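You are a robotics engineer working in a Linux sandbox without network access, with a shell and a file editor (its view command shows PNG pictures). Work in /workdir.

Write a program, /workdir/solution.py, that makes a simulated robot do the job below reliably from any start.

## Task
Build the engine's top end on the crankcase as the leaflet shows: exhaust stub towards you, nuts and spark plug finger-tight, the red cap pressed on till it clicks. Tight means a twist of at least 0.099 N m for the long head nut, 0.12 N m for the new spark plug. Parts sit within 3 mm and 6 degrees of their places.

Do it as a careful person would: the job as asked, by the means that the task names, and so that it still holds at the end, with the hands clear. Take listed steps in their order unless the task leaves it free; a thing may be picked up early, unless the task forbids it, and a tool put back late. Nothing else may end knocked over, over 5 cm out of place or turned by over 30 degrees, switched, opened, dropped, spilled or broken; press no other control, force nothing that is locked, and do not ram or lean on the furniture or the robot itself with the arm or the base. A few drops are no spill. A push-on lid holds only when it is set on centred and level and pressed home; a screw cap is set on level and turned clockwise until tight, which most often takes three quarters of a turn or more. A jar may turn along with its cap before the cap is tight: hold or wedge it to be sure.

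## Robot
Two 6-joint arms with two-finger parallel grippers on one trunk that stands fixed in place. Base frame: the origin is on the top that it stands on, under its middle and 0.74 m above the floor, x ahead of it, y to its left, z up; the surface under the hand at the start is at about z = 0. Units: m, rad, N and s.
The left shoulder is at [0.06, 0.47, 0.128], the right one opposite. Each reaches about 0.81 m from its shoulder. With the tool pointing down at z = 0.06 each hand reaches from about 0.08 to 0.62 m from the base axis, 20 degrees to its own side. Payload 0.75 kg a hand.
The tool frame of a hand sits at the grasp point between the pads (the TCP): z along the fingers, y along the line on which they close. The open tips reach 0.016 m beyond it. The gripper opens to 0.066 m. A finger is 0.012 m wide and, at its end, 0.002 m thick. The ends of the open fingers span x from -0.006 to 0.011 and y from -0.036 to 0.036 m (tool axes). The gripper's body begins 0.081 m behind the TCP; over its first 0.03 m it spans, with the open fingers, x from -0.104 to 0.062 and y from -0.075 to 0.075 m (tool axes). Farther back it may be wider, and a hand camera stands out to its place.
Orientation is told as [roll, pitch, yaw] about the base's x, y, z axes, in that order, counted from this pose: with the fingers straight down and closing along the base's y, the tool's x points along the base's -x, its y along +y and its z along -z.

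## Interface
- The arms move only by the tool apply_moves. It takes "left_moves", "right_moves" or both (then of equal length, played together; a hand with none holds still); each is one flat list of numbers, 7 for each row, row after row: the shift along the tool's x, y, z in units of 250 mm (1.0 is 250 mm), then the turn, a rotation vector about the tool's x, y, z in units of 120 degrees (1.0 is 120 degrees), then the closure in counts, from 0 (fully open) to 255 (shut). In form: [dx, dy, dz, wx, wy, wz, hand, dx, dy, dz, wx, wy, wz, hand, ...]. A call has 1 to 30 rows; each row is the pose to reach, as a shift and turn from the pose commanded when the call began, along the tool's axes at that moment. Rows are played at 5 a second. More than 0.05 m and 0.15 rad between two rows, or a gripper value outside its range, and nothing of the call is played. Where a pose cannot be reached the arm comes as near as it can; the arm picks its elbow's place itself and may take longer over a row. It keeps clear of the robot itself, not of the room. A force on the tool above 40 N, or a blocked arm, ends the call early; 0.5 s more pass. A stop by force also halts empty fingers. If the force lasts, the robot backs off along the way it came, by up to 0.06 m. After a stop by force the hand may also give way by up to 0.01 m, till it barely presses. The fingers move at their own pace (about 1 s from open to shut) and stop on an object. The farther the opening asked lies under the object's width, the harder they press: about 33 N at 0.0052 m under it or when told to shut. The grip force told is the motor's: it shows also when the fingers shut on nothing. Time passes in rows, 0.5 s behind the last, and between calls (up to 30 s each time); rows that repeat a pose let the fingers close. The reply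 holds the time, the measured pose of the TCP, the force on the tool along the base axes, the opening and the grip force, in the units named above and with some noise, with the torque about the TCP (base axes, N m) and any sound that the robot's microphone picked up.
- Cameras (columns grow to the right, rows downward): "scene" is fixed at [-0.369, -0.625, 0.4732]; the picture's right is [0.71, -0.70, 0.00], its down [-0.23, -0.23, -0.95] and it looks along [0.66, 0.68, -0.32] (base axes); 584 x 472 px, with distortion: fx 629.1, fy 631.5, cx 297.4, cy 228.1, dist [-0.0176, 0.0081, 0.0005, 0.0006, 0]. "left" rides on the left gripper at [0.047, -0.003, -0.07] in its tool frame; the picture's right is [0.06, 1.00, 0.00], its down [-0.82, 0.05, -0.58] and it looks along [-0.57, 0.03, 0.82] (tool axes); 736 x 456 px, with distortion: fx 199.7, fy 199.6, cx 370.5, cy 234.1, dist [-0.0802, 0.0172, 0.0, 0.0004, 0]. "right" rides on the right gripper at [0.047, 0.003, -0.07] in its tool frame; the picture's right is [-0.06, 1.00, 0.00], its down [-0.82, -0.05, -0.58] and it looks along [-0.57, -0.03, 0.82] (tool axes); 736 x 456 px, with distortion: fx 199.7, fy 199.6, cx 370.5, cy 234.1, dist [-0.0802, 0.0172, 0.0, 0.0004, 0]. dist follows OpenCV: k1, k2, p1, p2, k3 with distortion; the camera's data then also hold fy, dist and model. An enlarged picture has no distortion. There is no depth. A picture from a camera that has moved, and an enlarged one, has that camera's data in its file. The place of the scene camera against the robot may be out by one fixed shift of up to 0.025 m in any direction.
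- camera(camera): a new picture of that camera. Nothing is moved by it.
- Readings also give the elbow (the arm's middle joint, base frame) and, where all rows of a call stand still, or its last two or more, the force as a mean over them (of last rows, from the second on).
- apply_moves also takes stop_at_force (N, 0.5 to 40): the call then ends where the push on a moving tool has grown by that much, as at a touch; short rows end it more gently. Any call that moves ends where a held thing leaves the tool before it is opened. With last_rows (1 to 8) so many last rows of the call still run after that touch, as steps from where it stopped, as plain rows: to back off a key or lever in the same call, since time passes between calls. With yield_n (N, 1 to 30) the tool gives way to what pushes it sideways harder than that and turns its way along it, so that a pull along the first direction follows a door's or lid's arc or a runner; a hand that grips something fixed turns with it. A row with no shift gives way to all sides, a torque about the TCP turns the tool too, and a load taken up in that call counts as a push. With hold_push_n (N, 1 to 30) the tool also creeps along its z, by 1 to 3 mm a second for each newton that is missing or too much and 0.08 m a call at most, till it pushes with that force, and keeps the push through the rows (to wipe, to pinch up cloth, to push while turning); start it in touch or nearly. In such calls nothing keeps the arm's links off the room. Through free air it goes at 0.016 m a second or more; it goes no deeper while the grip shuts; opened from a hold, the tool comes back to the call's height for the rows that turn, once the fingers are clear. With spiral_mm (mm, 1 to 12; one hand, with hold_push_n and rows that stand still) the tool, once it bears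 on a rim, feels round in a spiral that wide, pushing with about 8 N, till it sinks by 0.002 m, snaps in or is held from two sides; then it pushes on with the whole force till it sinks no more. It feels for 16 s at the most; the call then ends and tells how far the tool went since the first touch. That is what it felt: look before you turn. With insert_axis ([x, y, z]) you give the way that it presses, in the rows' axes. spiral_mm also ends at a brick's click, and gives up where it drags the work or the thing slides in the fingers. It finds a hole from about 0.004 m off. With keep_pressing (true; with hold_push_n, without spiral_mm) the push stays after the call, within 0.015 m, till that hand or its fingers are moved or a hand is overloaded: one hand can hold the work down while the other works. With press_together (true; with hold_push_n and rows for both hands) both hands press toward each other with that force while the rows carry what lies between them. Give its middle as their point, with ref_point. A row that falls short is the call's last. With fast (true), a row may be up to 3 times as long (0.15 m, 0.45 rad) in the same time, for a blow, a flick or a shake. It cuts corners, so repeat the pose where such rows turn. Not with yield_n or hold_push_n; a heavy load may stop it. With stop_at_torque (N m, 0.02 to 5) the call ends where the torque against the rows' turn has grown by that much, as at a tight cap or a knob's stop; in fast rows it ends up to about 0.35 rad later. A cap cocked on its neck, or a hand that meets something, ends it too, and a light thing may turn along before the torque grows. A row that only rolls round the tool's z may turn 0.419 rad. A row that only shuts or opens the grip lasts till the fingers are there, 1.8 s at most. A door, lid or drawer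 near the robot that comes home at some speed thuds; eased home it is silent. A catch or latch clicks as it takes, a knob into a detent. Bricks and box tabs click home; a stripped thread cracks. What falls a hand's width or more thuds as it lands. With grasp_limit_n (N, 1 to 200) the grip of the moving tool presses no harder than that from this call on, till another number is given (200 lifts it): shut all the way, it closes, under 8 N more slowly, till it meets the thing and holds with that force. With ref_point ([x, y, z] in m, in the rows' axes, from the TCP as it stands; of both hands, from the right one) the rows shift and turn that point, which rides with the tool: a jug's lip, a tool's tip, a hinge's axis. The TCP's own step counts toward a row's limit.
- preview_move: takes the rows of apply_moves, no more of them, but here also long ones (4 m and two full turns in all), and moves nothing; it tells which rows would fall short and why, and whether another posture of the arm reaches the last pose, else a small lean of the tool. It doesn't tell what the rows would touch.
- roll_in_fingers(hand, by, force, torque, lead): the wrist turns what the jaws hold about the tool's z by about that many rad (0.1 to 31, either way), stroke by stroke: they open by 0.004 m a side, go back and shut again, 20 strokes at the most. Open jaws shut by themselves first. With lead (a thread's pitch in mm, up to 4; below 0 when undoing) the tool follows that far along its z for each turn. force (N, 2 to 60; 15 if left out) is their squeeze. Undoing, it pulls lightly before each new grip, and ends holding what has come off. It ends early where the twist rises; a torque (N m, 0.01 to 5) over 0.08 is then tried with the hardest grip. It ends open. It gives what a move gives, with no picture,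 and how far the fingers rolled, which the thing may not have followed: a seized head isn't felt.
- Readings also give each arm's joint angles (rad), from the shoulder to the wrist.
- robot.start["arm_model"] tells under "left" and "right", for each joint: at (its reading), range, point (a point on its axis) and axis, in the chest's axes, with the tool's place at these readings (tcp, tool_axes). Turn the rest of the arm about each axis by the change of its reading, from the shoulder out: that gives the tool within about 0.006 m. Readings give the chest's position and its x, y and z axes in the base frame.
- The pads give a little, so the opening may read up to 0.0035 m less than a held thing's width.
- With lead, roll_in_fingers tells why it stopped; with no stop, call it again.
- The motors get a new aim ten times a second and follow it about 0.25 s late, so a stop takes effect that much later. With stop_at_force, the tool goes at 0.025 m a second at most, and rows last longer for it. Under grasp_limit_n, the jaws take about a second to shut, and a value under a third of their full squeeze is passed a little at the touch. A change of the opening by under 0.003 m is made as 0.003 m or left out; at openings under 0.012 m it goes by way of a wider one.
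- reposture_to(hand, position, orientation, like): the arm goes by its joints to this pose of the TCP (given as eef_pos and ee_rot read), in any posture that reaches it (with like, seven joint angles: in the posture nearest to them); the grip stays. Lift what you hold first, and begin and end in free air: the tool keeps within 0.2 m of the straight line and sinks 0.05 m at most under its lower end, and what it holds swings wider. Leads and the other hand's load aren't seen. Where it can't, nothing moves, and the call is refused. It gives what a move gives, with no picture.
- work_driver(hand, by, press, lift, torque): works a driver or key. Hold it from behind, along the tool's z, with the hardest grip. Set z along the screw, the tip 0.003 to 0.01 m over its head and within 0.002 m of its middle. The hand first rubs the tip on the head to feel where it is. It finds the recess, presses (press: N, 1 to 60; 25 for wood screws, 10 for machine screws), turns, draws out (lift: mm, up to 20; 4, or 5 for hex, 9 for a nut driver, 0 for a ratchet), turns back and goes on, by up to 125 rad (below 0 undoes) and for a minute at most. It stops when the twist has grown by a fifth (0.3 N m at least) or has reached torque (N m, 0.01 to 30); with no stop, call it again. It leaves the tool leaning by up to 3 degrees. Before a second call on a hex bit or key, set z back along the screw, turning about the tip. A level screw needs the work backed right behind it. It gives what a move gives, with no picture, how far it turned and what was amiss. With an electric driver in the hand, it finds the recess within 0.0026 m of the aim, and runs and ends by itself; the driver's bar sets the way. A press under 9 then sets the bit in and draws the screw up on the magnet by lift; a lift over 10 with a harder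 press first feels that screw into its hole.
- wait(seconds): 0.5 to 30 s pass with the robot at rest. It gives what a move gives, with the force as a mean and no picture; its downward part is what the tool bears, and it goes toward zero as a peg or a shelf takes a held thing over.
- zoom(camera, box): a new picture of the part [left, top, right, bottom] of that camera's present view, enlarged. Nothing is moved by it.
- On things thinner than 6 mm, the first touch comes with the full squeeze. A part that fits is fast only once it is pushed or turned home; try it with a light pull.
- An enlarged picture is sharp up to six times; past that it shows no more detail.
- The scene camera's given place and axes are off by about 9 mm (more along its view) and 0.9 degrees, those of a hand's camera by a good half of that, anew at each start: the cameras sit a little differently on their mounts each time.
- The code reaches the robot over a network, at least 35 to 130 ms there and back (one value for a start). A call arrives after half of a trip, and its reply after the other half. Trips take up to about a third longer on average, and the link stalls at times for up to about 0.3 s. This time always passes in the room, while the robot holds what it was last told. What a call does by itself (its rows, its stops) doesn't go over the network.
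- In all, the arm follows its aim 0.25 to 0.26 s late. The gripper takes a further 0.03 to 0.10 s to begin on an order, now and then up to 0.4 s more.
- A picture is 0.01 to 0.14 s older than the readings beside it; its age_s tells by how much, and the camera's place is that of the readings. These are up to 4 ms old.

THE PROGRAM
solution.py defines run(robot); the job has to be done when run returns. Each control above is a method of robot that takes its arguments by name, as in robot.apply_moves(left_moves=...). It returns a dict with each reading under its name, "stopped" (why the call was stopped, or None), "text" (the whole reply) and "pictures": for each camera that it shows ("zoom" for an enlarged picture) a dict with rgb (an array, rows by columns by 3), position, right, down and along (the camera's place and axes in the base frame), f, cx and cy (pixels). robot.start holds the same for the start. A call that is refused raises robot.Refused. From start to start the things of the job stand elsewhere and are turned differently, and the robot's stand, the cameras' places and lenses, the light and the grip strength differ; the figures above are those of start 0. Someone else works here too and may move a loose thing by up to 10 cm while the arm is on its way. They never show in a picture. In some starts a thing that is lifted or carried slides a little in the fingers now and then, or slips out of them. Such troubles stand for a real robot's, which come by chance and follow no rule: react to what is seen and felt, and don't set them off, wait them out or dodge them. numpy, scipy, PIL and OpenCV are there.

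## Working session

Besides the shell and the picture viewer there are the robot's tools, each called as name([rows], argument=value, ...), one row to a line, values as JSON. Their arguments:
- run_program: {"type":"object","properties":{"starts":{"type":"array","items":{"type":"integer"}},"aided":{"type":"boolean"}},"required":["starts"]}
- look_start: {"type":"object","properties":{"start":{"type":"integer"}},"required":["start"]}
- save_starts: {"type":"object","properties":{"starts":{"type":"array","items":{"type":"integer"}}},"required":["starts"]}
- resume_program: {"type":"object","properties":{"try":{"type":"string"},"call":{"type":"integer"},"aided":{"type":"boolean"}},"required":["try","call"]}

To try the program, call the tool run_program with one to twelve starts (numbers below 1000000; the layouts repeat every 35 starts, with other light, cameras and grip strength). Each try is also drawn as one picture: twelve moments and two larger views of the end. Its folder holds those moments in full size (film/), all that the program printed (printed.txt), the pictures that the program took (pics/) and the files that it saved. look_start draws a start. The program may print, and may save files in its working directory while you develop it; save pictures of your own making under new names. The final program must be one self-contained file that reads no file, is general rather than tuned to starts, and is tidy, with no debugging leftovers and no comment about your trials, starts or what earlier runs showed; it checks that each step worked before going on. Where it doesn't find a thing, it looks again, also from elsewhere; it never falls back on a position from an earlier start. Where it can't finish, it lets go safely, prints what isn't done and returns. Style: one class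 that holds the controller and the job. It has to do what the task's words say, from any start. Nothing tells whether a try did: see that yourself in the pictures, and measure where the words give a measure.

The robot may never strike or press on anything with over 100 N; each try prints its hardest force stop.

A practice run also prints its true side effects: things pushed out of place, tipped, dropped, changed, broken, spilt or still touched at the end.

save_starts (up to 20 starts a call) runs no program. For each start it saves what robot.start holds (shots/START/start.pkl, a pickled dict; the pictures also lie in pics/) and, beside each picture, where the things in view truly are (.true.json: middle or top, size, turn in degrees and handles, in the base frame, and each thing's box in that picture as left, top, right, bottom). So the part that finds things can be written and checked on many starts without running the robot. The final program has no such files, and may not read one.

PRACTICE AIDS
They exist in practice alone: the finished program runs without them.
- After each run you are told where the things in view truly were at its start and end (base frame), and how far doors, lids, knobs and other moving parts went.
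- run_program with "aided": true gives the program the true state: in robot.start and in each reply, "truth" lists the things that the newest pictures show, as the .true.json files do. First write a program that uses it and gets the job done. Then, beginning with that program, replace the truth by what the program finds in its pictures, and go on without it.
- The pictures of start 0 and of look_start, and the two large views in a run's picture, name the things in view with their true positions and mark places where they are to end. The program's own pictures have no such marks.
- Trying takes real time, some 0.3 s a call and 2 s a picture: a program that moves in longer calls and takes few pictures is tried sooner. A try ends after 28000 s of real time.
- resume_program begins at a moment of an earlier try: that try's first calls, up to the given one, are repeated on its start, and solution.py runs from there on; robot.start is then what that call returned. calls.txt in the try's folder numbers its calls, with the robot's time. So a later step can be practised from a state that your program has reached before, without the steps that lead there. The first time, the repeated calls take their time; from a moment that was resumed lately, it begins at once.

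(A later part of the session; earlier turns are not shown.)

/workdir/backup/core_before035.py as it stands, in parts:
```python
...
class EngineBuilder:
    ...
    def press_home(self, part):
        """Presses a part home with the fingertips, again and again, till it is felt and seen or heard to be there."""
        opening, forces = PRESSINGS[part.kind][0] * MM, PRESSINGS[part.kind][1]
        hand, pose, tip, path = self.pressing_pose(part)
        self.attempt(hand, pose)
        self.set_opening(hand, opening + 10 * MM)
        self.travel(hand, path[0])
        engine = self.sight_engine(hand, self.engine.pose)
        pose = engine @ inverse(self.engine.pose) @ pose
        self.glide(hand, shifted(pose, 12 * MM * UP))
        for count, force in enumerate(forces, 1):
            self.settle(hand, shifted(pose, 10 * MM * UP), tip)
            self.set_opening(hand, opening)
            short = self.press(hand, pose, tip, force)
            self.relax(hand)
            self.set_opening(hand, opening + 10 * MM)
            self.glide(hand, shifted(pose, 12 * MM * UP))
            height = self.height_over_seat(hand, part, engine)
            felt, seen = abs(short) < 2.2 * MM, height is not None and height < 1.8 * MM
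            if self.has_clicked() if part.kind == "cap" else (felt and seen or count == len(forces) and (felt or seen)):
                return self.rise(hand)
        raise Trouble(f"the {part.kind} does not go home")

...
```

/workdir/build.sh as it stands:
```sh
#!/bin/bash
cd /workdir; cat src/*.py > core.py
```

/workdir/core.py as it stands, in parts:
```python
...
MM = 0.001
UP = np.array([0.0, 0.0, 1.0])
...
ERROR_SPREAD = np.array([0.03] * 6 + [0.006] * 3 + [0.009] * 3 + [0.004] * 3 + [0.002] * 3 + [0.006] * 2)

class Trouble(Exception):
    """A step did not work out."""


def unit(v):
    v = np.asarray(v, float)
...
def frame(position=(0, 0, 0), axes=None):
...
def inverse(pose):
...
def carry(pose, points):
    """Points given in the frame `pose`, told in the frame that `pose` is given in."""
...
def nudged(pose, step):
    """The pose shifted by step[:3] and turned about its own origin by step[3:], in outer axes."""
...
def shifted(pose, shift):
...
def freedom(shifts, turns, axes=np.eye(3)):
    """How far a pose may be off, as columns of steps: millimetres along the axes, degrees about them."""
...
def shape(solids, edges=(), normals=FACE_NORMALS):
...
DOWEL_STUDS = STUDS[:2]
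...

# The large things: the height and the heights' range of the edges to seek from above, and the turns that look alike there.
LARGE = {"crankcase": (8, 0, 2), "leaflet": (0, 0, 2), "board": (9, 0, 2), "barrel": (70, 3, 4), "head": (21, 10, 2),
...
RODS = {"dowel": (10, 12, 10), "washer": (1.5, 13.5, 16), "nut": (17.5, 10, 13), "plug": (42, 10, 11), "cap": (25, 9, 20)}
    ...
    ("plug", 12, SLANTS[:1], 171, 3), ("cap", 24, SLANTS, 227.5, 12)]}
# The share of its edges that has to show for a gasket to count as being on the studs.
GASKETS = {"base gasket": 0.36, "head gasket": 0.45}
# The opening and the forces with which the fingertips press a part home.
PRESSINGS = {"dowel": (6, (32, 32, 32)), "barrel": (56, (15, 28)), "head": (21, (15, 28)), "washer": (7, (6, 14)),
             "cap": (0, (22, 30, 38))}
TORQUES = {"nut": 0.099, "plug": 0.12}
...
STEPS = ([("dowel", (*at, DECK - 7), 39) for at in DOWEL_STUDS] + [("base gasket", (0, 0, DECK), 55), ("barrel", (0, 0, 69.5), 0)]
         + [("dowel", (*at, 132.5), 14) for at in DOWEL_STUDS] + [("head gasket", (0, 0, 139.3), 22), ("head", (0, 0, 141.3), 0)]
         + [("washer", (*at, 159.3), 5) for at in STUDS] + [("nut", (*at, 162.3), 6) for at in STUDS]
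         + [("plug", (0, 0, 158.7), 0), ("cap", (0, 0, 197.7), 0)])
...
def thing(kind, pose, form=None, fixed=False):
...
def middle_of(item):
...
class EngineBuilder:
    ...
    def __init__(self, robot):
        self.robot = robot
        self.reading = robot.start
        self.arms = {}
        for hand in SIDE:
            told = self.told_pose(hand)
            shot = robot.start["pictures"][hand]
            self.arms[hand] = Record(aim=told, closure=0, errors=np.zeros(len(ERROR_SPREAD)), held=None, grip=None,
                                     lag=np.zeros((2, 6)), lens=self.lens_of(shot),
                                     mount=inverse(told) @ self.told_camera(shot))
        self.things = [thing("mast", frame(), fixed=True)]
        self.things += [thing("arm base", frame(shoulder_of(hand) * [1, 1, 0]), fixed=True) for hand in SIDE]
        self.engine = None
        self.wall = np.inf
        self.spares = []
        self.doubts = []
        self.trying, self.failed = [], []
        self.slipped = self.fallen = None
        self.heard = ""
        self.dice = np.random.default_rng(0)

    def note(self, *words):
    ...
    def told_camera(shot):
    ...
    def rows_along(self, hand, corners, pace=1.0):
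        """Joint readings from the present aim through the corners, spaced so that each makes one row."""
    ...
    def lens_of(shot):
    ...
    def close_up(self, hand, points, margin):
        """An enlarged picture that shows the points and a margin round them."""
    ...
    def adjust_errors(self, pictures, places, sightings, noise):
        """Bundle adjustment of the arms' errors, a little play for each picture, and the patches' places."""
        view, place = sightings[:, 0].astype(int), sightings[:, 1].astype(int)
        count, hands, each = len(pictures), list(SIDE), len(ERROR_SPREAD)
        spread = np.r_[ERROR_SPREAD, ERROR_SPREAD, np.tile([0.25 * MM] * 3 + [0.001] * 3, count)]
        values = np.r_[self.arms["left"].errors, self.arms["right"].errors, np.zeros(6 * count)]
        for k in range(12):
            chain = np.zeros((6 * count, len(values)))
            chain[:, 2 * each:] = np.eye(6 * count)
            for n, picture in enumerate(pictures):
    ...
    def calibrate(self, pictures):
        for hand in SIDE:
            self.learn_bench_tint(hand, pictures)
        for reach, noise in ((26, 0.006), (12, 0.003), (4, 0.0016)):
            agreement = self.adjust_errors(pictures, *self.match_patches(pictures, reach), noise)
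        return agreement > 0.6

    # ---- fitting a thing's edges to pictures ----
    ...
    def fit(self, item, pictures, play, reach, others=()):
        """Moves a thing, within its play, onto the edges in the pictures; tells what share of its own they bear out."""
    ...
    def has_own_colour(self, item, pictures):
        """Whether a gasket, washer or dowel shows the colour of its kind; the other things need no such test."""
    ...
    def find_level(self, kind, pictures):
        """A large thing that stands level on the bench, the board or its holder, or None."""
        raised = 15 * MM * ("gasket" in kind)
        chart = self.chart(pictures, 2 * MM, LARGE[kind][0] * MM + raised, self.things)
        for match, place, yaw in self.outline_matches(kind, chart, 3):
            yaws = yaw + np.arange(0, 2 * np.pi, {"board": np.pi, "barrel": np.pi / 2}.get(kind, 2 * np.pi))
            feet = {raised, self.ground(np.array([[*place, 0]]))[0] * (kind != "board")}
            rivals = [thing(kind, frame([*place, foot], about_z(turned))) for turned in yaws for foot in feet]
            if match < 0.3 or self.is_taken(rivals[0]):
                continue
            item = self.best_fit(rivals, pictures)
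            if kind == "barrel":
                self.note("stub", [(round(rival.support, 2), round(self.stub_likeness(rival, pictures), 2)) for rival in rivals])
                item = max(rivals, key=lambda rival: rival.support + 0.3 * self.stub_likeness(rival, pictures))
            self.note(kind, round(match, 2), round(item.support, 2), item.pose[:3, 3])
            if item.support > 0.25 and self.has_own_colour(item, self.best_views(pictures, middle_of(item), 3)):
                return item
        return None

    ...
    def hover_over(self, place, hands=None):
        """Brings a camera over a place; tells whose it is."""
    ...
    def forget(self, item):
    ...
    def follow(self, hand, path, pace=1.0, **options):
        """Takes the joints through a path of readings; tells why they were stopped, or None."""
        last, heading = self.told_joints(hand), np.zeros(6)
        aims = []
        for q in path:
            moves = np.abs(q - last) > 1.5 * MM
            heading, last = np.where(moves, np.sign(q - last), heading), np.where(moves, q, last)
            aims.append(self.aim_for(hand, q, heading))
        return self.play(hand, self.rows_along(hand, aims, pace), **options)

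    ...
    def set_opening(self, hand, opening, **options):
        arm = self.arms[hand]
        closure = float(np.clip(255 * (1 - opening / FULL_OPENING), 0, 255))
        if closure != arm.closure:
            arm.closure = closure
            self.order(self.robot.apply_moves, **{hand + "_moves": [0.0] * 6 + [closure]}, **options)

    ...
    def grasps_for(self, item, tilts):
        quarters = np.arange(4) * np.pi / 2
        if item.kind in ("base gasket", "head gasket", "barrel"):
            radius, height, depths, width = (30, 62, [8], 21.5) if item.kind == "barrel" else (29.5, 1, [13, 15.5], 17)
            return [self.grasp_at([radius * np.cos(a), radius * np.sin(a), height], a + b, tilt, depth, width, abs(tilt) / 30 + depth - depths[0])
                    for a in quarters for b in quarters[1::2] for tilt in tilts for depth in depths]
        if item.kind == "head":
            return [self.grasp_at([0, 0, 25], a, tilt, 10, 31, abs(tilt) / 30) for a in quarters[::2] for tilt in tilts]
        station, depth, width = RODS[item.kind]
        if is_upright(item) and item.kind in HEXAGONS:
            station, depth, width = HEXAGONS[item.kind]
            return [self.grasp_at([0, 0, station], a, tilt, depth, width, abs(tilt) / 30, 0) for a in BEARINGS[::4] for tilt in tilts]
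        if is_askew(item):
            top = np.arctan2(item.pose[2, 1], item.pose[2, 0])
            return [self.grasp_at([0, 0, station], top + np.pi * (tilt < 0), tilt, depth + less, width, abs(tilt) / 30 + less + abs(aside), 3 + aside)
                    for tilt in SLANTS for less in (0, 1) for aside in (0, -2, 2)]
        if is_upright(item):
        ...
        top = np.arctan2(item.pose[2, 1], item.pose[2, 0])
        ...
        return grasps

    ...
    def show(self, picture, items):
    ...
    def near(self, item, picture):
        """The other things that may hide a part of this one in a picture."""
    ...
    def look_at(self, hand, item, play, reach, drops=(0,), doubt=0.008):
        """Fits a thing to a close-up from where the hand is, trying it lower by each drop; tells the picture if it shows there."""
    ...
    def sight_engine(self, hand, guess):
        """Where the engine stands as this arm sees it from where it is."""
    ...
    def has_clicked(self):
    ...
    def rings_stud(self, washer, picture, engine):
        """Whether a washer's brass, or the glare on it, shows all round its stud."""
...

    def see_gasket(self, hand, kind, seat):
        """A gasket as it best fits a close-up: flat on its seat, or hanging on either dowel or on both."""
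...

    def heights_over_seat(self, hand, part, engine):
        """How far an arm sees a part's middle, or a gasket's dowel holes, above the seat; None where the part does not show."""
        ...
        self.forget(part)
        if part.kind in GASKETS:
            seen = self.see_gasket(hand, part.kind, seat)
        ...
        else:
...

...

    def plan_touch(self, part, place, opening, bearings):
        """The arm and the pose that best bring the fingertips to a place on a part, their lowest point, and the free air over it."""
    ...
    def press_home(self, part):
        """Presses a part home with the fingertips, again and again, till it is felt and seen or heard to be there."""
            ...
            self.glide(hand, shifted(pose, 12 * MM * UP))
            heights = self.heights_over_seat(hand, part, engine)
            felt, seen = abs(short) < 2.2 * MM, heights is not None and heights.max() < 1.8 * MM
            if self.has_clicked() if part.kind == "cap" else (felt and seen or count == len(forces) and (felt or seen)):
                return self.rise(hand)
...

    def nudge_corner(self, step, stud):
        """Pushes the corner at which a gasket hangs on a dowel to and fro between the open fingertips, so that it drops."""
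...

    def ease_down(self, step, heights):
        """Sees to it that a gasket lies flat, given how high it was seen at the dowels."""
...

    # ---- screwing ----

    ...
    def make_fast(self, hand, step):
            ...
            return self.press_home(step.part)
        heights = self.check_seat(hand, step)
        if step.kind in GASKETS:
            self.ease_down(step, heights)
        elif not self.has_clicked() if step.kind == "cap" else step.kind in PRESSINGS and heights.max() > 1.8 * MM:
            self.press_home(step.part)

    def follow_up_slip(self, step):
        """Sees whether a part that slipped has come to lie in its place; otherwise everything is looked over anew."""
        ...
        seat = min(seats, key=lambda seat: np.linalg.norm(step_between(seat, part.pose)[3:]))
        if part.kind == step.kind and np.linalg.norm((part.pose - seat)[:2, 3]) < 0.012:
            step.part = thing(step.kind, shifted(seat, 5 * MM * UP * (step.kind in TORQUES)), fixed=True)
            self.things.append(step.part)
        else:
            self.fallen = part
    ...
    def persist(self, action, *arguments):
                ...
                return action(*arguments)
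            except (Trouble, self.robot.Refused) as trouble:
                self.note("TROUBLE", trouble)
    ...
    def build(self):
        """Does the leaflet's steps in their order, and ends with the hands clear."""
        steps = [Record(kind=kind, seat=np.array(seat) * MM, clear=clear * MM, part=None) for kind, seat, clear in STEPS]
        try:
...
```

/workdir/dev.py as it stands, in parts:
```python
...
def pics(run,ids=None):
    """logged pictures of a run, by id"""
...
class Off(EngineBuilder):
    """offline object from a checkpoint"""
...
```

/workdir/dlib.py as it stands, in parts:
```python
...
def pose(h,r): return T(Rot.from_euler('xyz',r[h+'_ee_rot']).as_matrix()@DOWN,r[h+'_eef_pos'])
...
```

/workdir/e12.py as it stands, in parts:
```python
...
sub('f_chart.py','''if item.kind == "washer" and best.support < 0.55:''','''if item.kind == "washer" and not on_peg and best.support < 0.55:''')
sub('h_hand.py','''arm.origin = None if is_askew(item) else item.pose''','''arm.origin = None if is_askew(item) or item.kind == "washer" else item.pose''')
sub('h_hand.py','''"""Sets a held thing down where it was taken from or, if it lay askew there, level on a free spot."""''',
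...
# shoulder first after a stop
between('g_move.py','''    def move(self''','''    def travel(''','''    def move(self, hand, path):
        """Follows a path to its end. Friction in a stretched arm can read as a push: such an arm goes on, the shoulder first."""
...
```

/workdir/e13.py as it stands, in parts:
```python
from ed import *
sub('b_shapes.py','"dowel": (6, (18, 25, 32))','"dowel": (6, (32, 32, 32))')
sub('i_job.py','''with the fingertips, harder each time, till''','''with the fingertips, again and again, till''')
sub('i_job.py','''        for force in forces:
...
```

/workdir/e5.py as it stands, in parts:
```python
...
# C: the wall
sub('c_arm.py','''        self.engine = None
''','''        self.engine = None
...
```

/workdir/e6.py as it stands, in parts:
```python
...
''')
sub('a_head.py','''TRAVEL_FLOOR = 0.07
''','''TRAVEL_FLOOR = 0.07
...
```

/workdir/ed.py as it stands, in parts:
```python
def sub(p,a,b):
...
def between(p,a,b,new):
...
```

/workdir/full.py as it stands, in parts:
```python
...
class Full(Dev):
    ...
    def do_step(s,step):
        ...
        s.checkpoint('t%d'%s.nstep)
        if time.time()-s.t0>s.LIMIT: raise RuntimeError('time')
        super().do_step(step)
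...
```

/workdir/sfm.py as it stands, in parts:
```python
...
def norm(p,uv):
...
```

```bash
cd /workdir && for d in runs/036_start*; do echo $d; grep -E "STEP (2|3|6|7) |\] gasket|touch .*gasket|over seat .*gasket" $d/log.txt | cut -c1-110 | sed 's/^/   /' ; done | grep -v "over seat" | head -120; cat exp.py
```

```text
runs/036_start214
   [225 p75] ==== STEP 2 base gasket
   [263 p84] gasket [0.57, 0.42, 0.51, 0.45]
   [263 p84] ==== STEP 3 barrel
   [428 p118] ==== STEP 6 head gasket
   [467 p127] gasket [0.4, 0.39, 0.39, 0.42]
   [471 p129] gasket [0.3, 0.46, 0.64, 0.58]
   [471 p129] touch head gasket left 1.8 -1.0
   [484 p132] gasket [0.32, 0.46, 0.51, 0.5]
   [491 p134] gasket [0.41, 0.47, 0.51, 0.51]
   [491 p134] touch head gasket left 2.1 -1.0
   [505 p137] gasket [0.73, 0.43, 0.63, 0.73]
   [512 p139] gasket [0.75, 0.43, 0.66, 0.74]
   [512 p139] ==== STEP 7 head
runs/036_start218
   [201 p70] ==== STEP 2 base gasket
   [235 p79] gasket [0.26, 0.55, 0.33, 0.43]
   [235 p79] touch base gasket left 2.8 -0.79
   [247 p82] gasket [0.68, 0.46, 0.56, 0.47]
   [247 p82] ==== STEP 3 barrel
   [414 p119] ==== STEP 6 head gasket
   [452 p128] gasket [0.59, 0.43, 0.78, 0.51]
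   [452 p128] touch head gasket left 1.8 -1.0
   [468 p131] gasket [0.4, 0.51, 0.8, 0.41]
   [475 p133] gasket [0.44, 0.5, 0.8, 0.41]
   [475 p133] touch head gasket left 2.0 -1.0
   [491 p136] gasket [0.83, 0.49, 0.72, 0.61]
   [491 p136] ==== STEP 7 head
runs/036_start225
   [228 p75] ==== STEP 2 base gasket
   [265 p84] gasket [0.3, 0.35, 0.38, 0.29]
   [265 p84] touch base gasket left 2.8 -0.79
   [277 p87] gasket [0.38, 0.42, 0.43, 0.38]
   [284 p89] gasket [0.37, 0.42, 0.42, 0.36]
   [284 p89] touch base gasket left 2.8 -0.79
   [301 p92] gasket [0.24, 0.3, 0.23, 0.31]
   [304 p94] gasket [0.41, 0.41, 0.41, 0.37]
   [311 p96] gasket [0.28, 0.41, 0.41, 0.35]
   [311 p96] touch base gasket left 3.0 -0.79
   [326 p99] gasket [0.23, 0.33, 0.23, 0.28]
   [329 p101] gasket [0.37, 0.4, 0.37, 0.36]
   [336 p103] gasket [0.37, 0.41, 0.31, 0.38]
   [336 p103] touch base gasket right 3.1 -0.79
   [351 p106] gasket [0.36, 0.37, 0.34, 0.35]
   [358 p108] gasket [0.36, 0.36, 0.36, 0.37]
   [358 p108] touch base gasket right 2.8 -0.79
   [372 p111] gasket [0.29, 0.37, 0.31, 0.32]
   [379 p113] gasket [0.33, 0.37, 0.34, 0.37]
   [379 p113] touch base gasket right 2.9 -0.79
   [392 p116] gasket [0.31, 0.28, 0.32, 0.35]
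   [395 p118] gasket [0.43, 0.37, 0.32, 0.34]
   [395 p118] ==== STEP 3 barrel
   [577 p156] ==== STEP 6 head gasket
   [611 p165] gasket [0.79, 0.24, 0.45, 0.47]
   [611 p165] ==== STEP 7 head
runs/036_start232
   [208 p71] ==== STEP 2 base gasket
   [246 p80] gasket [0.63, 0.44, 0.49, 0.38]
   [246 p80] ==== STEP 3 barrel
   [406 p116] ==== STEP 6 head gasket
   [510 p152] gasket [0.51, 0.51, 0.58, 0.6]
   [510 p152] touch head gasket right 2.1 -1.0
   [528 p155] gasket [0.31, 0.45, 0.49, 0.55]
   [535 p157] gasket [0.29, 0.47, 0.48, 0.52]
   [535 p157] touch head gasket right 2.2 -1.0
   [548 p160] gasket [0.34, 0.47, 0.45, 0.54]
   [555 p162] gasket [0.33, 0.46, 0.47, 0.52]
   [555 p162] touch head gasket left 2.4 -0.97
   [568 p165] gasket [0.77, 0.37, 0.6, 0.74]
   [568 p165] ==== STEP 7 head
runs/036_start234
   [239 p73] ==== STEP 2 base gasket
   [279 p82] gasket [0.64, 0.48, 0.61, 0.43]
   [279 p82] ==== STEP 3 barrel
   [484 p125] ==== STEP 6 head gasket
   [531 p134] gasket [0.83, 0.2, 0.3, 0.53]
   [531 p134] ==== STEP 7 head
runs/036_start235
   [234 p75] ==== STEP 2 base gasket
   [269 p84] gasket [0.6, 0.34, 0.46, 0.37]
   [269 p84] ==== STEP 3 barrel
   [448 p136] ==== STEP 6 head gasket
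   [478 p145] gasket [0.76, 0.38, 0.53, 0.52]
   [478 p145] ==== STEP 7 head
runs/036_start236
   [239 p77] ==== STEP 2 base gasket
   [273 p86] gasket [0.23, 0.32, 0.37, 0.33]
   [273 p86] touch base gasket left 3.2 -0.79
   [289 p89] gasket [0.41, 0.29, 0.33, 0.42]
   [296 p91] gasket [0.39, 0.33, 0.3, 0.41]
   [296 p91] touch base gasket left 4.6 -0.79
   [312 p94] gasket [0.58, 0.43, 0.43, 0.41]
   [312 p94] ==== STEP 3 barrel
   [520 p138] ==== STEP 6 head gasket
   [563 p147] gasket [0.36, 0.81, 0.55, 0.31]
   [563 p147] touch head gasket left 1.7 -1.0
   [579 p150] gasket [0.75, 0.48, 0.68, 0.66]
   [579 p150] ==== STEP 7 head
runs/036_start238
   [209 p73] ==== STEP 2 base gasket
   [245 p82] gasket [0.68, 0.41, 0.49, 0.57]
   [245 p82] ==== STEP 3 barrel
   [452 p138] ==== STEP 6 head gasket
   [487 p147] gasket [0.8, 0.4, 0.58, 0.52]
   [487 p147] ==== STEP 7 head
runs/036_start239
   [203 p71] ==== STEP 2 base gasket
   [237 p80] gasket [0.66, 0.42, 0.55, 0.48]
   [237 p80] ==== STEP 3 barrel
   [484 p156] ==== STEP 6 head gasket
   [518 p165] gasket [0.36, 0.37, 0.4, 0.37]
   [522 p167] gasket [0.28, 0.42, 0.67, 0.66]
   [522 p167] touch head gasket left 1.8 -1.0
   [536 p170] gasket [0.75, 0.45, 0.56, 0.68]
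   [536 p170] ==== STEP 7 head
runs/036_start241
   [217 p72] ==== STEP 2 base gasket
   [248 p81] gasket [0.63, 0.46, 0.56, 0.49]
   [248 p81] ==== STEP 3 barrel
   [429 p134] ==== STEP 6 head gasket
"""dev experiment: gaskets released off-centre on purpose, head pushed hard in the grip"""
from full import *
import re
class Exp(Full):
    def let_go(s,hand):
        arm=s.arms[hand];S=int(re.findall(r'start(\d+)',os.getcwd())[-1]);rng=np.random.default_rng(S+len(arm.held.kind)+s.robot.n)
        done=s.__dict__.setdefault('tried',set());p=s.in_hand(hand).pose;kind=arm.held.kind
        if np.linalg.norm((p-s.engine.pose)[:2,3])<.01 and kind not in done:
            done.add(kind);a=rng.uniform(0,6.3);d=np.array([np.cos(a),np.sin(a),0])
            if kind=='head gasket':
                goal=shifted(s.tool(hand),d*1.5*MM+(.1485-p[2,3])*UP);s.glide(hand,goal);s.settle(hand,goal,arm.grip.pose[:3,3]);s.note('EXP offset',d.round(2))
            if kind=='base gasket':
                goal=shifted(s.tool(hand),d*1.6*MM);s.settle(hand,goal,arm.grip.pose[:3,3]);s.note('EXP offset',d.round(2))
            if kind=='head' and S%3==0:
                s.press(hand,s.tool(hand),arm.grip.pose[:3,3],28);s.note('EXP pushed')
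        return super().let_go(hand)
    def unwedge(s,hand):
        s.note('unwedge?',s.opening(hand));super().unwedge(hand);s.note('unwedged',s.opening(hand))
def whole(robot):
    b=Exp(robot)
    try: b.build()
    except Exception: b.note(traceback.format_exc());print('CRASH')
    b.robot.camera(camera='scene');b.note('END t',b.reading['t'],'real',round(time.time()-b.t0),'cpu',round(time.process_time()),'rss',resource.getrusage(0).ru_maxrss//1024);b.done()
```

```bash
cd /workdir && cat an81.py; cat judge.py; sed -n 232,268p src/f_chart.py
```

```text
from dev import *
import re,sys
ims=[]
for d in sorted(glob.glob(f'runs/03[45]_start*')):
    run=d[5:];L=open(d+'/log.txt').read().split('\n')
    for i,l in enumerate(L):
        m=re.search(r'==== STEP (\d+)',l)
        if m: k=int(m.group(1))
        m=re.search(r'CHECKPOINT (\w+)',l)
        if m: ck=m.group(1)
        m=re.search(r'\[(\d+) p(\d+)\] over seat (\w+ gasket) (\w+) (.*)',l)
        if m:
            b=Off(run,ck);N=[];b.note=lambda *a:N.append(a);b.show=lambda *a:0
            for a in b.arms.values(): a.held=None
            n=int(m.group(2));P=pics(run,[n-1,n]);p=P[n]
            top=b.top_end();b.fit(top,[P[n-1]],freedom([2,2,1],[.2,.2,.7]),4*MM)
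            seat=top.pose@frame(np.array(STEPS[k][1])*MM)
            R=[thing(m.group(3),seat@frame(r*MM*UP,turn([t,t,0]))) for r,t in ((0,0),(7,0),(4,.06),(4,-.06))]
            b.things=[t for t in b.things if t.kind!=m.group(3)]
            out=[]
            for j,r in enumerate(R):
                others=b.near(r,p)
                s=b.fit(r,[p],freedom([1,1,1],[1.5,1.5,.5] if j>1 else [.3,.3,.5]),3*MM,others)
                h=carry(inverse(seat)@r.pose,np.array([[-28,28,0],[28,-28,0]])*MM)[:,2]*1e3
                out.append('%.2f(%4.1f %4.1f)'%(s,*h))
            print(run,m.group(3)[:4],m.group(5).rjust(5),*out)
"""judge.py NNN : end state of aided runs from the logged truth, plus troubles"""
import pickle,glob,sys,re,numpy as np
S=[(-28,28),(28,-28),(28,28),(-28,-28)]
SEATS=[('dowel',*a,68) for a in S[:2]]+[('base gasket',0,0,69),('barrel',-15,0,104.5)]+[('dowel',*a,139.5) for a in S[:2]]+[('head gasket',0,0,140),('cylinder head',0,0,156)]+[('washer',*a,160.5) for a in S]+[('nut',*a,174) for a in S]+[('spark plug',0,0,193),('plug cap',0,0,223)]
for d in sorted(glob.glob(f'/workdir/runs/{sys.argv[1]}_start*')):
    try: C=pickle.load(open(d+'/calls.pkl','rb'))
    except Exception: print(d,'no calls');continue
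    last={};eng=None
    for c in C:
        for t in c['reply'].get('truth',[]):
            if 'cylinder head' in t['name'] and abs(t['centre'][2]-.156)<.003: eng=np.round((np.array(t['centre'][:2])-[.045,.02])/.05)*.05+[.045,.02]
    bad=[]
    if eng is not None:
        for k,(w,*p) in enumerate(SEATS):
            p=np.array(p)+[*eng*1e3,0];o=None
            for c in C:
                for t in c['reply'].get('truth',[]):
                    e=np.array(t['centre'])*1e3-p
                    if w in t['name'] and np.linalg.norm(e[:2])<12 and abs(e[2])<25: o=(e,t.get('tilt',0))
            if o is None: bad.append((k,w,'none'))
            elif np.linalg.norm(o[0])>2.3 or min(o[1],180-o[1])>4: bad.append((k,w,o[0].round(0).tolist(),o[1]))
    L=open(d+'/log.txt').read();k=-1;T=[]
    for l in L.split('\n'):
        m=re.search(r'==== STEP (\d+)',l)
        if m: k=int(m.group(1))
        m=re.search(r'\[(\d+) p(\d+)\] TROUBLE (.*)',l)
        if m: T.append(f'{k}@{m.group(1)}/p{m.group(2)} '+m.group(3).replace('the ','')[:42])
    tq=[round(float(np.mean(eval(m)[-3:])),2) for m in re.findall(r'tighten True (\[[^\]]*\])',L)]
    print(d.split('start')[1],'L%d'%(int(d.split('start')[1])%35),'OK' if eng is not None and not bad else ('BAD',bad[:5]),tq,re.findall(r'END (.*)',L),'CRASH' if 'Traceback' in L else '')
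    if T: print('     ',' | '.join(T[:8]),'...%d'%len(T) if len(T)>8 else '')
            spots, ahead = np.split((seen[:, 0] + 1j * seen[:, 1]) / np.maximum(seen[:, 2], 1e-3), 2, 1)
            columns, rows = np.clip(spots.real, 0, field.shape[1] - 1), np.clip(spots.imag, 0, field.shape[0] - 1)
            found, run = field[(rows + 0.5).astype(int), (columns + 0.5).astype(int)], (ahead - spots) ** 2
            total -= ((found * run.conj()).real / (np.abs(run) + 0.1)).sum(1)
            count += (found != 0).sum(1)
        return total / (count + len(edges))

    def tumbles(self, kind, place, count):
        """Random places and turns in which a thing may have come to rest after a fall over a place."""
        form, dice = SHAPES[kind], self.dice
        tilts = dice.uniform(0, 1, count) ** 1.5 * (np.pi / 2 if "gasket" in kind else 0.9)
        turns = Rotation.from_euler("ZYZ", np.c_[dice.uniform(0, 2 * np.pi, count), tilts, dice.uniform(0, 2 * np.pi, count)]).as_matrix()
        middles = np.c_[dice.normal(place[:2], 0.06, (count, 2)), np.zeros(count)]
        tops = np.zeros(count)
        for item in self.things:
            top = carry(item.pose, item.shape.points)[:, 2].max()
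            if top < 0.25:
                tops = np.maximum(tops, top * (np.linalg.norm(middles - middle_of(item) * [1, 1, 0], axis=1) < 0.1))
        places = middles - turns @ form.middle
        places[:, 2] = tops * np.maximum(dice.uniform(-0.5, 1.05, count), 0) - (turns[:, 2] @ form.points[::23].T).min(1)
        return np.float32(places), np.float32(turns)

    def find_fallen(self, kind, place, pictures):
        """A large thing in whatever pose it has come to rest after a fall over a place, or None."""
        pictures = sorted(pictures, key=lambda picture: np.linalg.norm(picture.pose[:2, 3] - place[:2]))[:7]
        fields = [self.unexplained_edges(picture) for picture in pictures]
        edges = SHAPES[kind].edges[SHAPES[kind].edges[:, 6] == 0]
        edges = edges[np.linspace(0, len(edges) - 1, 48).astype(int)]

        def fittest(places, turns, each):
            merits = np.concatenate([self.edge_merits(edges, places[k:k + 2000], turns[k:k + 2000], pictures, fields)
                                     for k in range(0, len(places), 2000)])
            order = np.argsort(-merits)[:20 * each]
            cells = np.rint(np.c_[places[order] / 0.015, turns[order, :, 2] / 0.35])
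            order = order[np.sort(np.unique(cells, axis=0, return_index=True)[1])[:each]]
            return places[order], turns[order]
```

```bash
cd /workdir && cat > an83.py <<'E'
from dev import *
import re,sys
for d in sorted(glob.glob(f'runs/036_start*')):
    run=d[5:];L=open(d+'/log.txt').read().split('\n');out=[]
    for i,l in enumerate(L):
        m=re.search(r'==== STEP (\d+)',l)
        if m: k=int(m.group(1))
        m=re.search(r'CHECKPOINT (\w+)',l)
        if m: ck=m.group(1)
        m=re.search(r'\[(\d+) p(\d+)\] gasket (.*)',l)
        if m and k==6:
            b=Off(run,ck);N=[];b.note=lambda *a:N.append(a)
            n=int(m.group(2));p=pics(run,[n])[n]
            g=thing('head gasket',b.engine.pose@frame(np.array(STEPS[k][1])*MM))
            b.has_own_colour(g,[p]);out.append(float(N[-1][2][0]))
    print(run,np.round(out,2))
E
python an83.py
```

```text
036_start214 [0.96 0.94 0.96 0.95 0.95 0.95]
036_start218 [0.95 0.92 0.92 0.91]
036_start225 [1.02]
036_start232 [0.89 0.95 0.95 0.94 0.94 0.94]
036_start234 [0.9]
036_start235 [0.92]
036_start236 [0.9  0.89]
036_start238 [0.95]
036_start239 [0.94 0.92 0.92]
036_start241 [0.95 0.91]
```

```bash
cd /workdir && cat > e90.py <<'E'
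from ed import *
between('i_job.py','    def see_gasket(','    def plan_touch(','''    def camera_over(self, part):
        return self.hover_over(middle_of(part)[:2] - [0.05, 0])

    def height_over_seat(self, hand, part, engine):
        """How far an arm sees a part above its seat, or None where the part does not show there."""
        seat = engine @ inverse(self.engine.pose) @ part.pose
        seen = thing(part.kind, shifted(seat, 1 * MM * UP))
        self.forget(part)
        if part.kind == "washer":
            picture = self.look_at(hand, seen, freedom([0.7, 0.7, 3], [3, 3, 0]), 4 * MM, (0, -5, -10))
            found = seen.support > 0.4 and self.rings_stud(seen, picture, engine)
        else:
            self.look_at(hand, seen, freedom([0.7, 0.7, 3], [1, 1, 6 if part.kind in TORQUES else 0.3]), 4 * MM, (0, -5))
            found = seen.support > (0.35 if part.kind in RODS else 0.25)
        self.things.append(part)
        height = (middle_of(seen) - carry(seat, seen.shape.middle))[2]
        self.note("over seat", part.kind, found, round(height * 1e3, 1))
        return height if found else None

    def check_seat(self, hand, step):
        """How far a step's part stands above its seat; the step is undone where two looks do not show it there."""
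        for _ in range(2):
            hand = hand or self.camera_over(step.part)
            height = self.height_over_seat(hand, step.part, self.sight_engine(hand, self.engine.pose))
            if height is not None:
                return height
            hand = None
        self.forget(step.part)
        self.fallen, step.part = step.part, None
        raise Trouble(f"the {step.kind} is not in its place on the engine")

''')
sub('i_job.py','''            heights = self.heights_over_seat(hand, part, engine)
            felt, seen = abs(short) < 2.2 * MM, heights is not None and heights.max() < 1.8 * MM
''','''            height = self.height_over_seat(hand, part, engine)
            felt, seen = abs(short) < 2.2 * MM, height is not None and height < 1.8 * MM
''')
between('i_job.py','    def nudge_corner(','    def nudge_corner(','''    def see_gasket(self, hand, gasket):
        """How well a close-up bears out that a gasket lies flat on its seat, and how well that it hangs on a dowel or on both."""
        hand = hand or self.camera_over(gasket)
        seat = self.sight_engine(hand, self.engine.pose) @ inverse(self.engine.pose) @ gasket.pose
        picture = self.close_up(hand, carry(seat, gasket.shape.points), 5 * MM)
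        slant = self.engine.pose[:3, :3] @ [0.06, 0.06, 0]
        supports = []
        for rise, side, tilt in ((0, 0, 0.3), (7, 0, 0.3), (4, 1, 1.5), (4, -1, 1.5)):
            rival = thing(gasket.kind, nudged(seat, np.r_[rise * MM * UP, side * slant]))
            support = self.fit(rival, [picture], freedom([1, 1, 1], [tilt, tilt, 0.5]), 3 * MM, self.near(gasket, picture))
            supports.append(support * self.has_own_colour(rival, [picture]))
        self.note("gasket", np.round(supports, 2))
        self.show(picture, [gasket])
        return supports[0], max(supports[1:])

''')
between('i_job.py','    def ease_down(','    # ---- screwing','''    def ease_down(self, hand, step):
        """Nudges a gasket till it is seen to lie flat; where it hardly shows against the metal, the next part's height tells."""
        while step.nudges < 3:
            flat, hanging = self.see_gasket(hand, step.part)
            if flat > max(0.5, hanging - 0.03):
                return
            hand, step.nudges = None, step.nudges + 1
            for stud in DOWEL_STUDS:
                self.nudge_corner(step, stud)

''')
sub('i_job.py','''        heights = self.check_seat(hand, step)
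        if step.kind in GASKETS:
            self.ease_down(step, heights)
        elif not self.has_clicked() if step.kind == "cap" else step.kind in PRESSINGS and heights.max() > 1.8 * MM:
            self.press_home(step.part)
''','''        if step.kind in GASKETS:
            return self.ease_down(hand, step)
        height = self.check_seat(hand, step)
        if not self.has_clicked() if step.kind == "cap" else height > 1.8 * MM:
            self.press_home(step.part)
''')
sub('i_job.py','''        if part.kind == step.kind and np.linalg.norm((part.pose - seat)[:2, 3]) < 0.012:
            step.part = thing(step.kind, shifted(seat, 5 * MM * UP * (step.kind in TORQUES)), fixed=True)
            self.things.append(step.part)
''','''        placed = thing(step.kind, shifted(seat, 5 * MM * UP * (step.kind in TORQUES)), fixed=True)
        if (part.kind == step.kind and np.linalg.norm((part.pose - seat)[:2, 3]) < 0.012
                and (step.kind not in GASKETS or max(self.see_gasket(None, placed)) > 0.4)):
            step.part = placed
            self.things.append(placed)
''')
sub('i_job.py','clear=clear * MM, part=None)','clear=clear * MM, part=None, nudges=0)')
sub('b_shapes.py','''# The share of its edges that has to show for a gasket to count as being on the studs.
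GASKETS = {"base gasket": 0.36, "head gasket": 0.45}
''','')
sub('b_shapes.py','''# The large things: the height''','''GASKETS = ("base gasket", "head gasket")
# The large things: the height''')
sub('h_hand.py','if item.kind in ("base gasket", "head gasket", "barrel"):','if item.kind in (*GASKETS, "barrel"):')
sub('h_hand.py','("gasket" in kind)','(kind in GASKETS)')
sub('f_chart.py','"gasket" in kind','kind in GASKETS')
E
PYTHONPATH=. python e90.py && ./build.sh && python -c "import core" && grep -n "gasket\" in\|heights" core.py | head -20; grep -n "self.note\|self.show" core.py | wc -l
```

```text
301:# The large things: the height and the heights' range of the edges to seek from above, and the turns that look alike there.
388:    heights = carry(inverse(item.pose), points) @ item.shape.normals.T
389:    return np.min([(heights - offsets).max(-1) for offsets in item.shape.offsets], 0)
907:        heights = np.zeros(len(points))
911:                heights[(np.abs(carry(inverse(item.pose), points)[:, :2]) < extent[:2]).all(1)] = extent[2]
912:        return heights
1521:        heights = [carry(self.true_tool(hand, path[-1] + d), point)[2] for d in 1e-4 * np.eye(7, 6)]
1522:        give = force * (heights[-1] - np.array(heights[:6])) / 1e-4 / JOINT_STIFFNESS
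33
```

```bash
cd /workdir && for d in runs/03[3-6]_start*; do grep -h "\] calib" $d/log.txt 2>/dev/null | awk '{printf "%s ", $7}'; echo -n "| "; done; echo; awk '{print length}' core.py | sort -n | tail -30 | tr '\n' ' '; python -c "import pyflakes" ; grep -n "options)" core.py | grep "def "; grep -n "stop_at_\|grasp_limit" core.py; ls runs/036_start214; sed -n 1,5p runs/036_start214/calls.txt | cut -c1-200
```

```text
| 0.86 0.89 0.9 0.88 | 0.9 0.93 0.94 0.92 | 0.88 0.89 0.91 0.9 | 0.89 0.91 0.92 0.9 | 0.9 0.91 0.93 0.92 | 0.9 0.91 0.92 0.91 | 0.93 0.91 0.93 0.92 | 0.88 0.87 0.9 0.89 | 0.91 0.92 0.93 0.91 | 0.88 0.89 0.9 0.89 | 0.88 0.9 0.9 0.89 | 0.88 0.91 0.92 0.9 | 0.91 0.92 0.94 0.92 | 0.89 0.91 0.92 0.91 | 0.89 0.9 0.92 0.91 | 0.86 0.88 0.9 0.89 | 0.91 0.91 0.93 0.9 | 0.84 0.86 0.87 0.86 | 0.87 0.88 0.89 0.88 | 0.86 0.88 0.89 0.87 | 0.85 0.89 0.9 0.88 | 0.91 0.91 0.92 0.9 | 0.86 0.89 0.92 0.9 | 0.89 0.91 0.93 0.92 | 0.9 0.9 0.93 0.92 | 0.85 0.88 0.89 0.87 | 0.87 0.87 0.9 0.88 | 0.9 0.9 0.93 0.9 | 0.86 0.92 0.94 0.91 | 0.94 0.94 0.95 0.93 | 
134 134 135 135 135 136 136 136 137 137 138 138 138 139 140 141 142 143 144 146 146 146 148 150 150 153 157 171 176 244 490:    def play(self, hand, path, **options):
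1421:    def follow(self, hand, path, pace=1.0, **options):
1528:    def set_opening(self, hand, opening, **options):
2118:        stopped = self.play(hand, self.rows_along(hand, [aim]), stop_at_torque=0.1)
calls.pkl
calls.txt
calls_full.txt
film
film.png
log.txt
o
p
pics
printed.txt
solution.py
state_ready.pkl
state_t1.pkl
state_t10.pkl
state_t11.pkl
state_t12.pkl
state_t13.pkl
state_t14.pkl
state_t15.pkl
state_t16.pkl
state_t17.pkl
state_t18.pkl
state_t19.pkl
state_t2.pkl
state_t20.pkl
state_t21.pkl
state_t3.pkl
state_t4.pkl
state_t5.pkl
state_t6.pkl
state_t7.pkl
state_t8.pkl
state_t9.pkl
1 2.2 s apply_moves
2 5.4 s apply_moves
3 6.6 s apply_moves
4 6.7 s camera
5 8.2 s apply_movesTraceback (most recent call last):
  File "<string>", line 1, in <module>
    import pyflakes
ModuleNotFoundError: No module named 'pyflakes'
```

```bash
cd /workdir && cat > e91.py <<'E'
from ed import *
import glob,re
# one class only: a step that does not work out raises RuntimeError
sub('a_head.py','''class Trouble(Exception):
    """A step did not work out."""


''','')
for f in glob.glob('src/*.py'):
    s=open(f).read();s=s.replace('raise Trouble(','raise RuntimeError(').replace('except (Trouble, self.robot.Refused) as trouble','except self.troubles as trouble');open(f,'w').write(s)
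sub('c_arm.py','''        self.reading = robot.start
''','''        self.reading = robot.start
        self.troubles = (RuntimeError, ValueError, cv2.error, robot.Refused)
''')
sub('c_arm.py','''            self.arms[hand] = Record(aim=told, closure=0, errors=np.zeros(len(ERROR_SPREAD)), held=None, grip=None,
                                     lag=np.zeros((2, 6)), lens=self.lens_of(shot),
                                     mount=inverse(told) @ self.told_camera(shot))
''','''            self.arms[hand] = Record(aim=told, closure=0, errors=np.zeros(len(ERROR_SPREAD)), lag=np.zeros((2, 6)),
                                     lens=self.lens_of(shot), mount=inverse(told) @ self.told_camera(shot), bench_tint=None,
                                     held=None, grip=None, width=0.0, origin=None)
''')
sub('d_calib.py','''        return agreement > 0.6
''','''        if agreement < 0.5:
            raise RuntimeError("the pictures of the bench do not agree with one another")
''')
sub('d_calib.py','''patches' places."""''','''patches' places; tells what share fits."""''')
sub('g_move.py','def follow(self, hand, path, pace=1.0, **options):','def follow(self, hand, path, pace=1.0):')
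sub('g_move.py','self.rows_along(hand, aims, pace), **options)','self.rows_along(hand, aims, pace))')
sub('g_move.py','def set_opening(self, hand, opening, **options):','def set_opening(self, hand, opening):')
sub('g_move.py','[0.0] * 6 + [closure]}, **options)','[0.0] * 6 + [closure]})')
E
PYTHONPATH=. python e91.py && ./build.sh && grep -n "Trouble" core.py; awk 'length>132 && !/self.note/{print NR": "$0}' core.py
```

```text
261:     "leaflet": shape([np.array([(x, y, z) for z in range(0, 261, 52) for x in (z * 150 / 260 - 97, 97) for y in range(-213, 214, 71)])],
292:                  [flanks(9.8, 0, 38, spacing=1.5), rim(circle(10), 0), rim(circle(6.5), 50), flanks(8.7, 40, 43), flanks(7.2, 46, 49)]),
513:         self.order(self.robot.reposture_to, hand=hand, position=pose[:3, 3].tolist(), orientation=angles.tolist(), like=like.tolist())
916:             pose = frame([*place, 0], about_z(yaw) @ about_y(lying * np.pi / 2 + pitch) @ about_z(roll)) @ frame(-SHAPES[kind].middle)
940:             others = [other for other in self.things if np.linalg.norm(middle_of(other) - middle_of(item)) < other.shape.radius + 0.1]
1041:         turns = Rotation.from_euler("ZYZ", np.c_[dice.uniform(0, 2 * np.pi, count), tilts, dice.uniform(0, 2 * np.pi, count)]).as_matrix()
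1135:             streaks.append(cv2.morphologyEx(field, cv2.MORPH_OPEN, cv2.line(np.zeros((25, 25), np.uint8), 12 - reach, 12 + reach, 1)))
1147:         steel = 1.5 - 1.8 * np.linalg.norm(tint - STEEL_TINT, axis=-1) / np.maximum(np.linalg.norm(ground - STEEL_TINT, axis=-1), 0.25)
1162:                         for match, place, yaw in self.patch_matches(kind, lying, chart, field, self.missing(kind) + 4) if match > 0.2]
1252:             rivals = [leaning(middle_of(rival), rival.pose[:3, :3]) for rival in sorted(rivals, key=lambda rival: -rival.support)[:5]]
1354:         """Joint readings from a pose straight up into free air, or None; if strict, also where the hand would run into something."""
1386:             return all(gap(a + (b - a) * share) >= min(ample, room + 0.1 * ample * count * min(share, 1 - share)) for share in shares)
1389:             higher = [self.reach_leaning(hand, shifted(self.true_tool(hand, q), rise * UP), elbow=EASY_ELBOW) for rise in (0.04, 0.1, 0.16)]
1521:         self.follow(hand, path + [path[-1] + give * share for share in np.linspace(0, 1, 2 + int(force / 5))[1:]] + [path[-1] + give])
1545:             return [self.grasp_at([radius * np.cos(a), radius * np.sin(a), height], a + b, tilt, depth, width, abs(tilt) / 30 + depth - depths[0])
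1552:             return [self.grasp_at([0, 0, station], a, tilt, depth, width, abs(tilt) / 30, 0) for a in BEARINGS[::4] for tilt in tilts]
1555:             return [self.grasp_at([0, 0, station], top + np.pi * (tilt < 0), tilt, depth + less, width, abs(tilt) / 30 + less + abs(aside), 3 + aside)
1561:         holds = [(station, width + 2 * (item.kind == "nut"), 0)] + [(55, 11, 2), (18, 20.5, 1)] * (item.kind == "plug" and 90 in tilts)
1562:         grasps = [self.grasp_at([0, 0, station], top + roll + np.pi * (tilt < 0), tilt, depth + less, width, cost + 4 * abs(roll) + less / 3)
1563:                   for station, width, cost in holds for roll in (0, -0.25, 0.25) for less in (0, 2) for tilt in tilts if abs(tilt) > 30]
1620:                     self.shaft(option.hand, pose @ option.grasp.pose, option.grasp.opening, skip=[item]) for pose in (option.start, option.goal)):
1624:                       self.reach(best.hand, best.start @ best.grasp.pose).round(2), self.reach(best.hand, best.goal @ best.grasp.pose).round(2))
1639:             if other is not item and np.linalg.norm(eye + share * (middle - eye) - middle_of(other)) < other.shape.radius + item.shape.radius:
1717:             return shifted(pose, way * (((carry(item.pose, item.shape.points) - carry(pose, [0, 0, 16 * MM])) @ way).max() + 6 * MM))
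1791:         self.set_down(hand, min(goals, key=lambda goal: self.strain(hand, shifted(goal, 8 * MM * UP) @ inverse(arm.grip.pose), arm.width, [])))
1805:         """The best way to set a thing down where an arm can take it on to the goals: upright, or else lying where it can be stood up."""
1808:             first = self.plan(item, turned_about(frame([*spot, drop], goals[0][:3, :3]), 24 if item.kind in RODS else len(goals)), SLANTS)
1861:         self.things = before + [thing(kind, self.engine.pose @ frame(np.array(seat) * MM)) for kind, seat, _ in STEPS if kind in ("barrel", "head")]
2031:         """The arm and the pose that best bring the fingertips to a place on a part, their lowest point, and the free air over it."""
2037:                 options += [(self.strain(hand, shifted(pose, -MM * UP), opening + 5 * MM, [part], 0.012) + abs(tilt) / 30, hand, pose, tip)
2047:         """Brings fingertips just over a place on a part; tells the hand, its pose at the place, its lowest point and where it sees the engine."""
2118:                   (step_between(pose, self.tool(hand))[:3] * 1e3).round(1), self.reading[hand + "_wrist_torque"][2], self.told_joints(hand)[[2, 4]].round(2))
2127:         rivals = [thing(part.kind, shifted(pose, rise * MM * UP)) for rise in (0, -2.5, 2.5) for pose in turned_about(part.pose, 24)[:4]]
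2129:             rival.support = self.fit(rival, [picture], freedom([1, 1, 1.5], [0, 0, 6]), 3 * MM, self.near(part, picture)) - 0.02 * (k > 0)
2142:         height = max(part.pose[2, 3] - 1 * MM * (1 + 2 * (part.kind == "nut")), self.engine.pose[2, 3] + step.seat[2] + 2 * MM * (part.kind == "nut"))
2161:         step.part.pose = frame(step.part.pose[:3, 3] - way * 0.8 * MM * UP * (not stopped), levelled(self.tool(hand) @ grip)[:3, :3])
```

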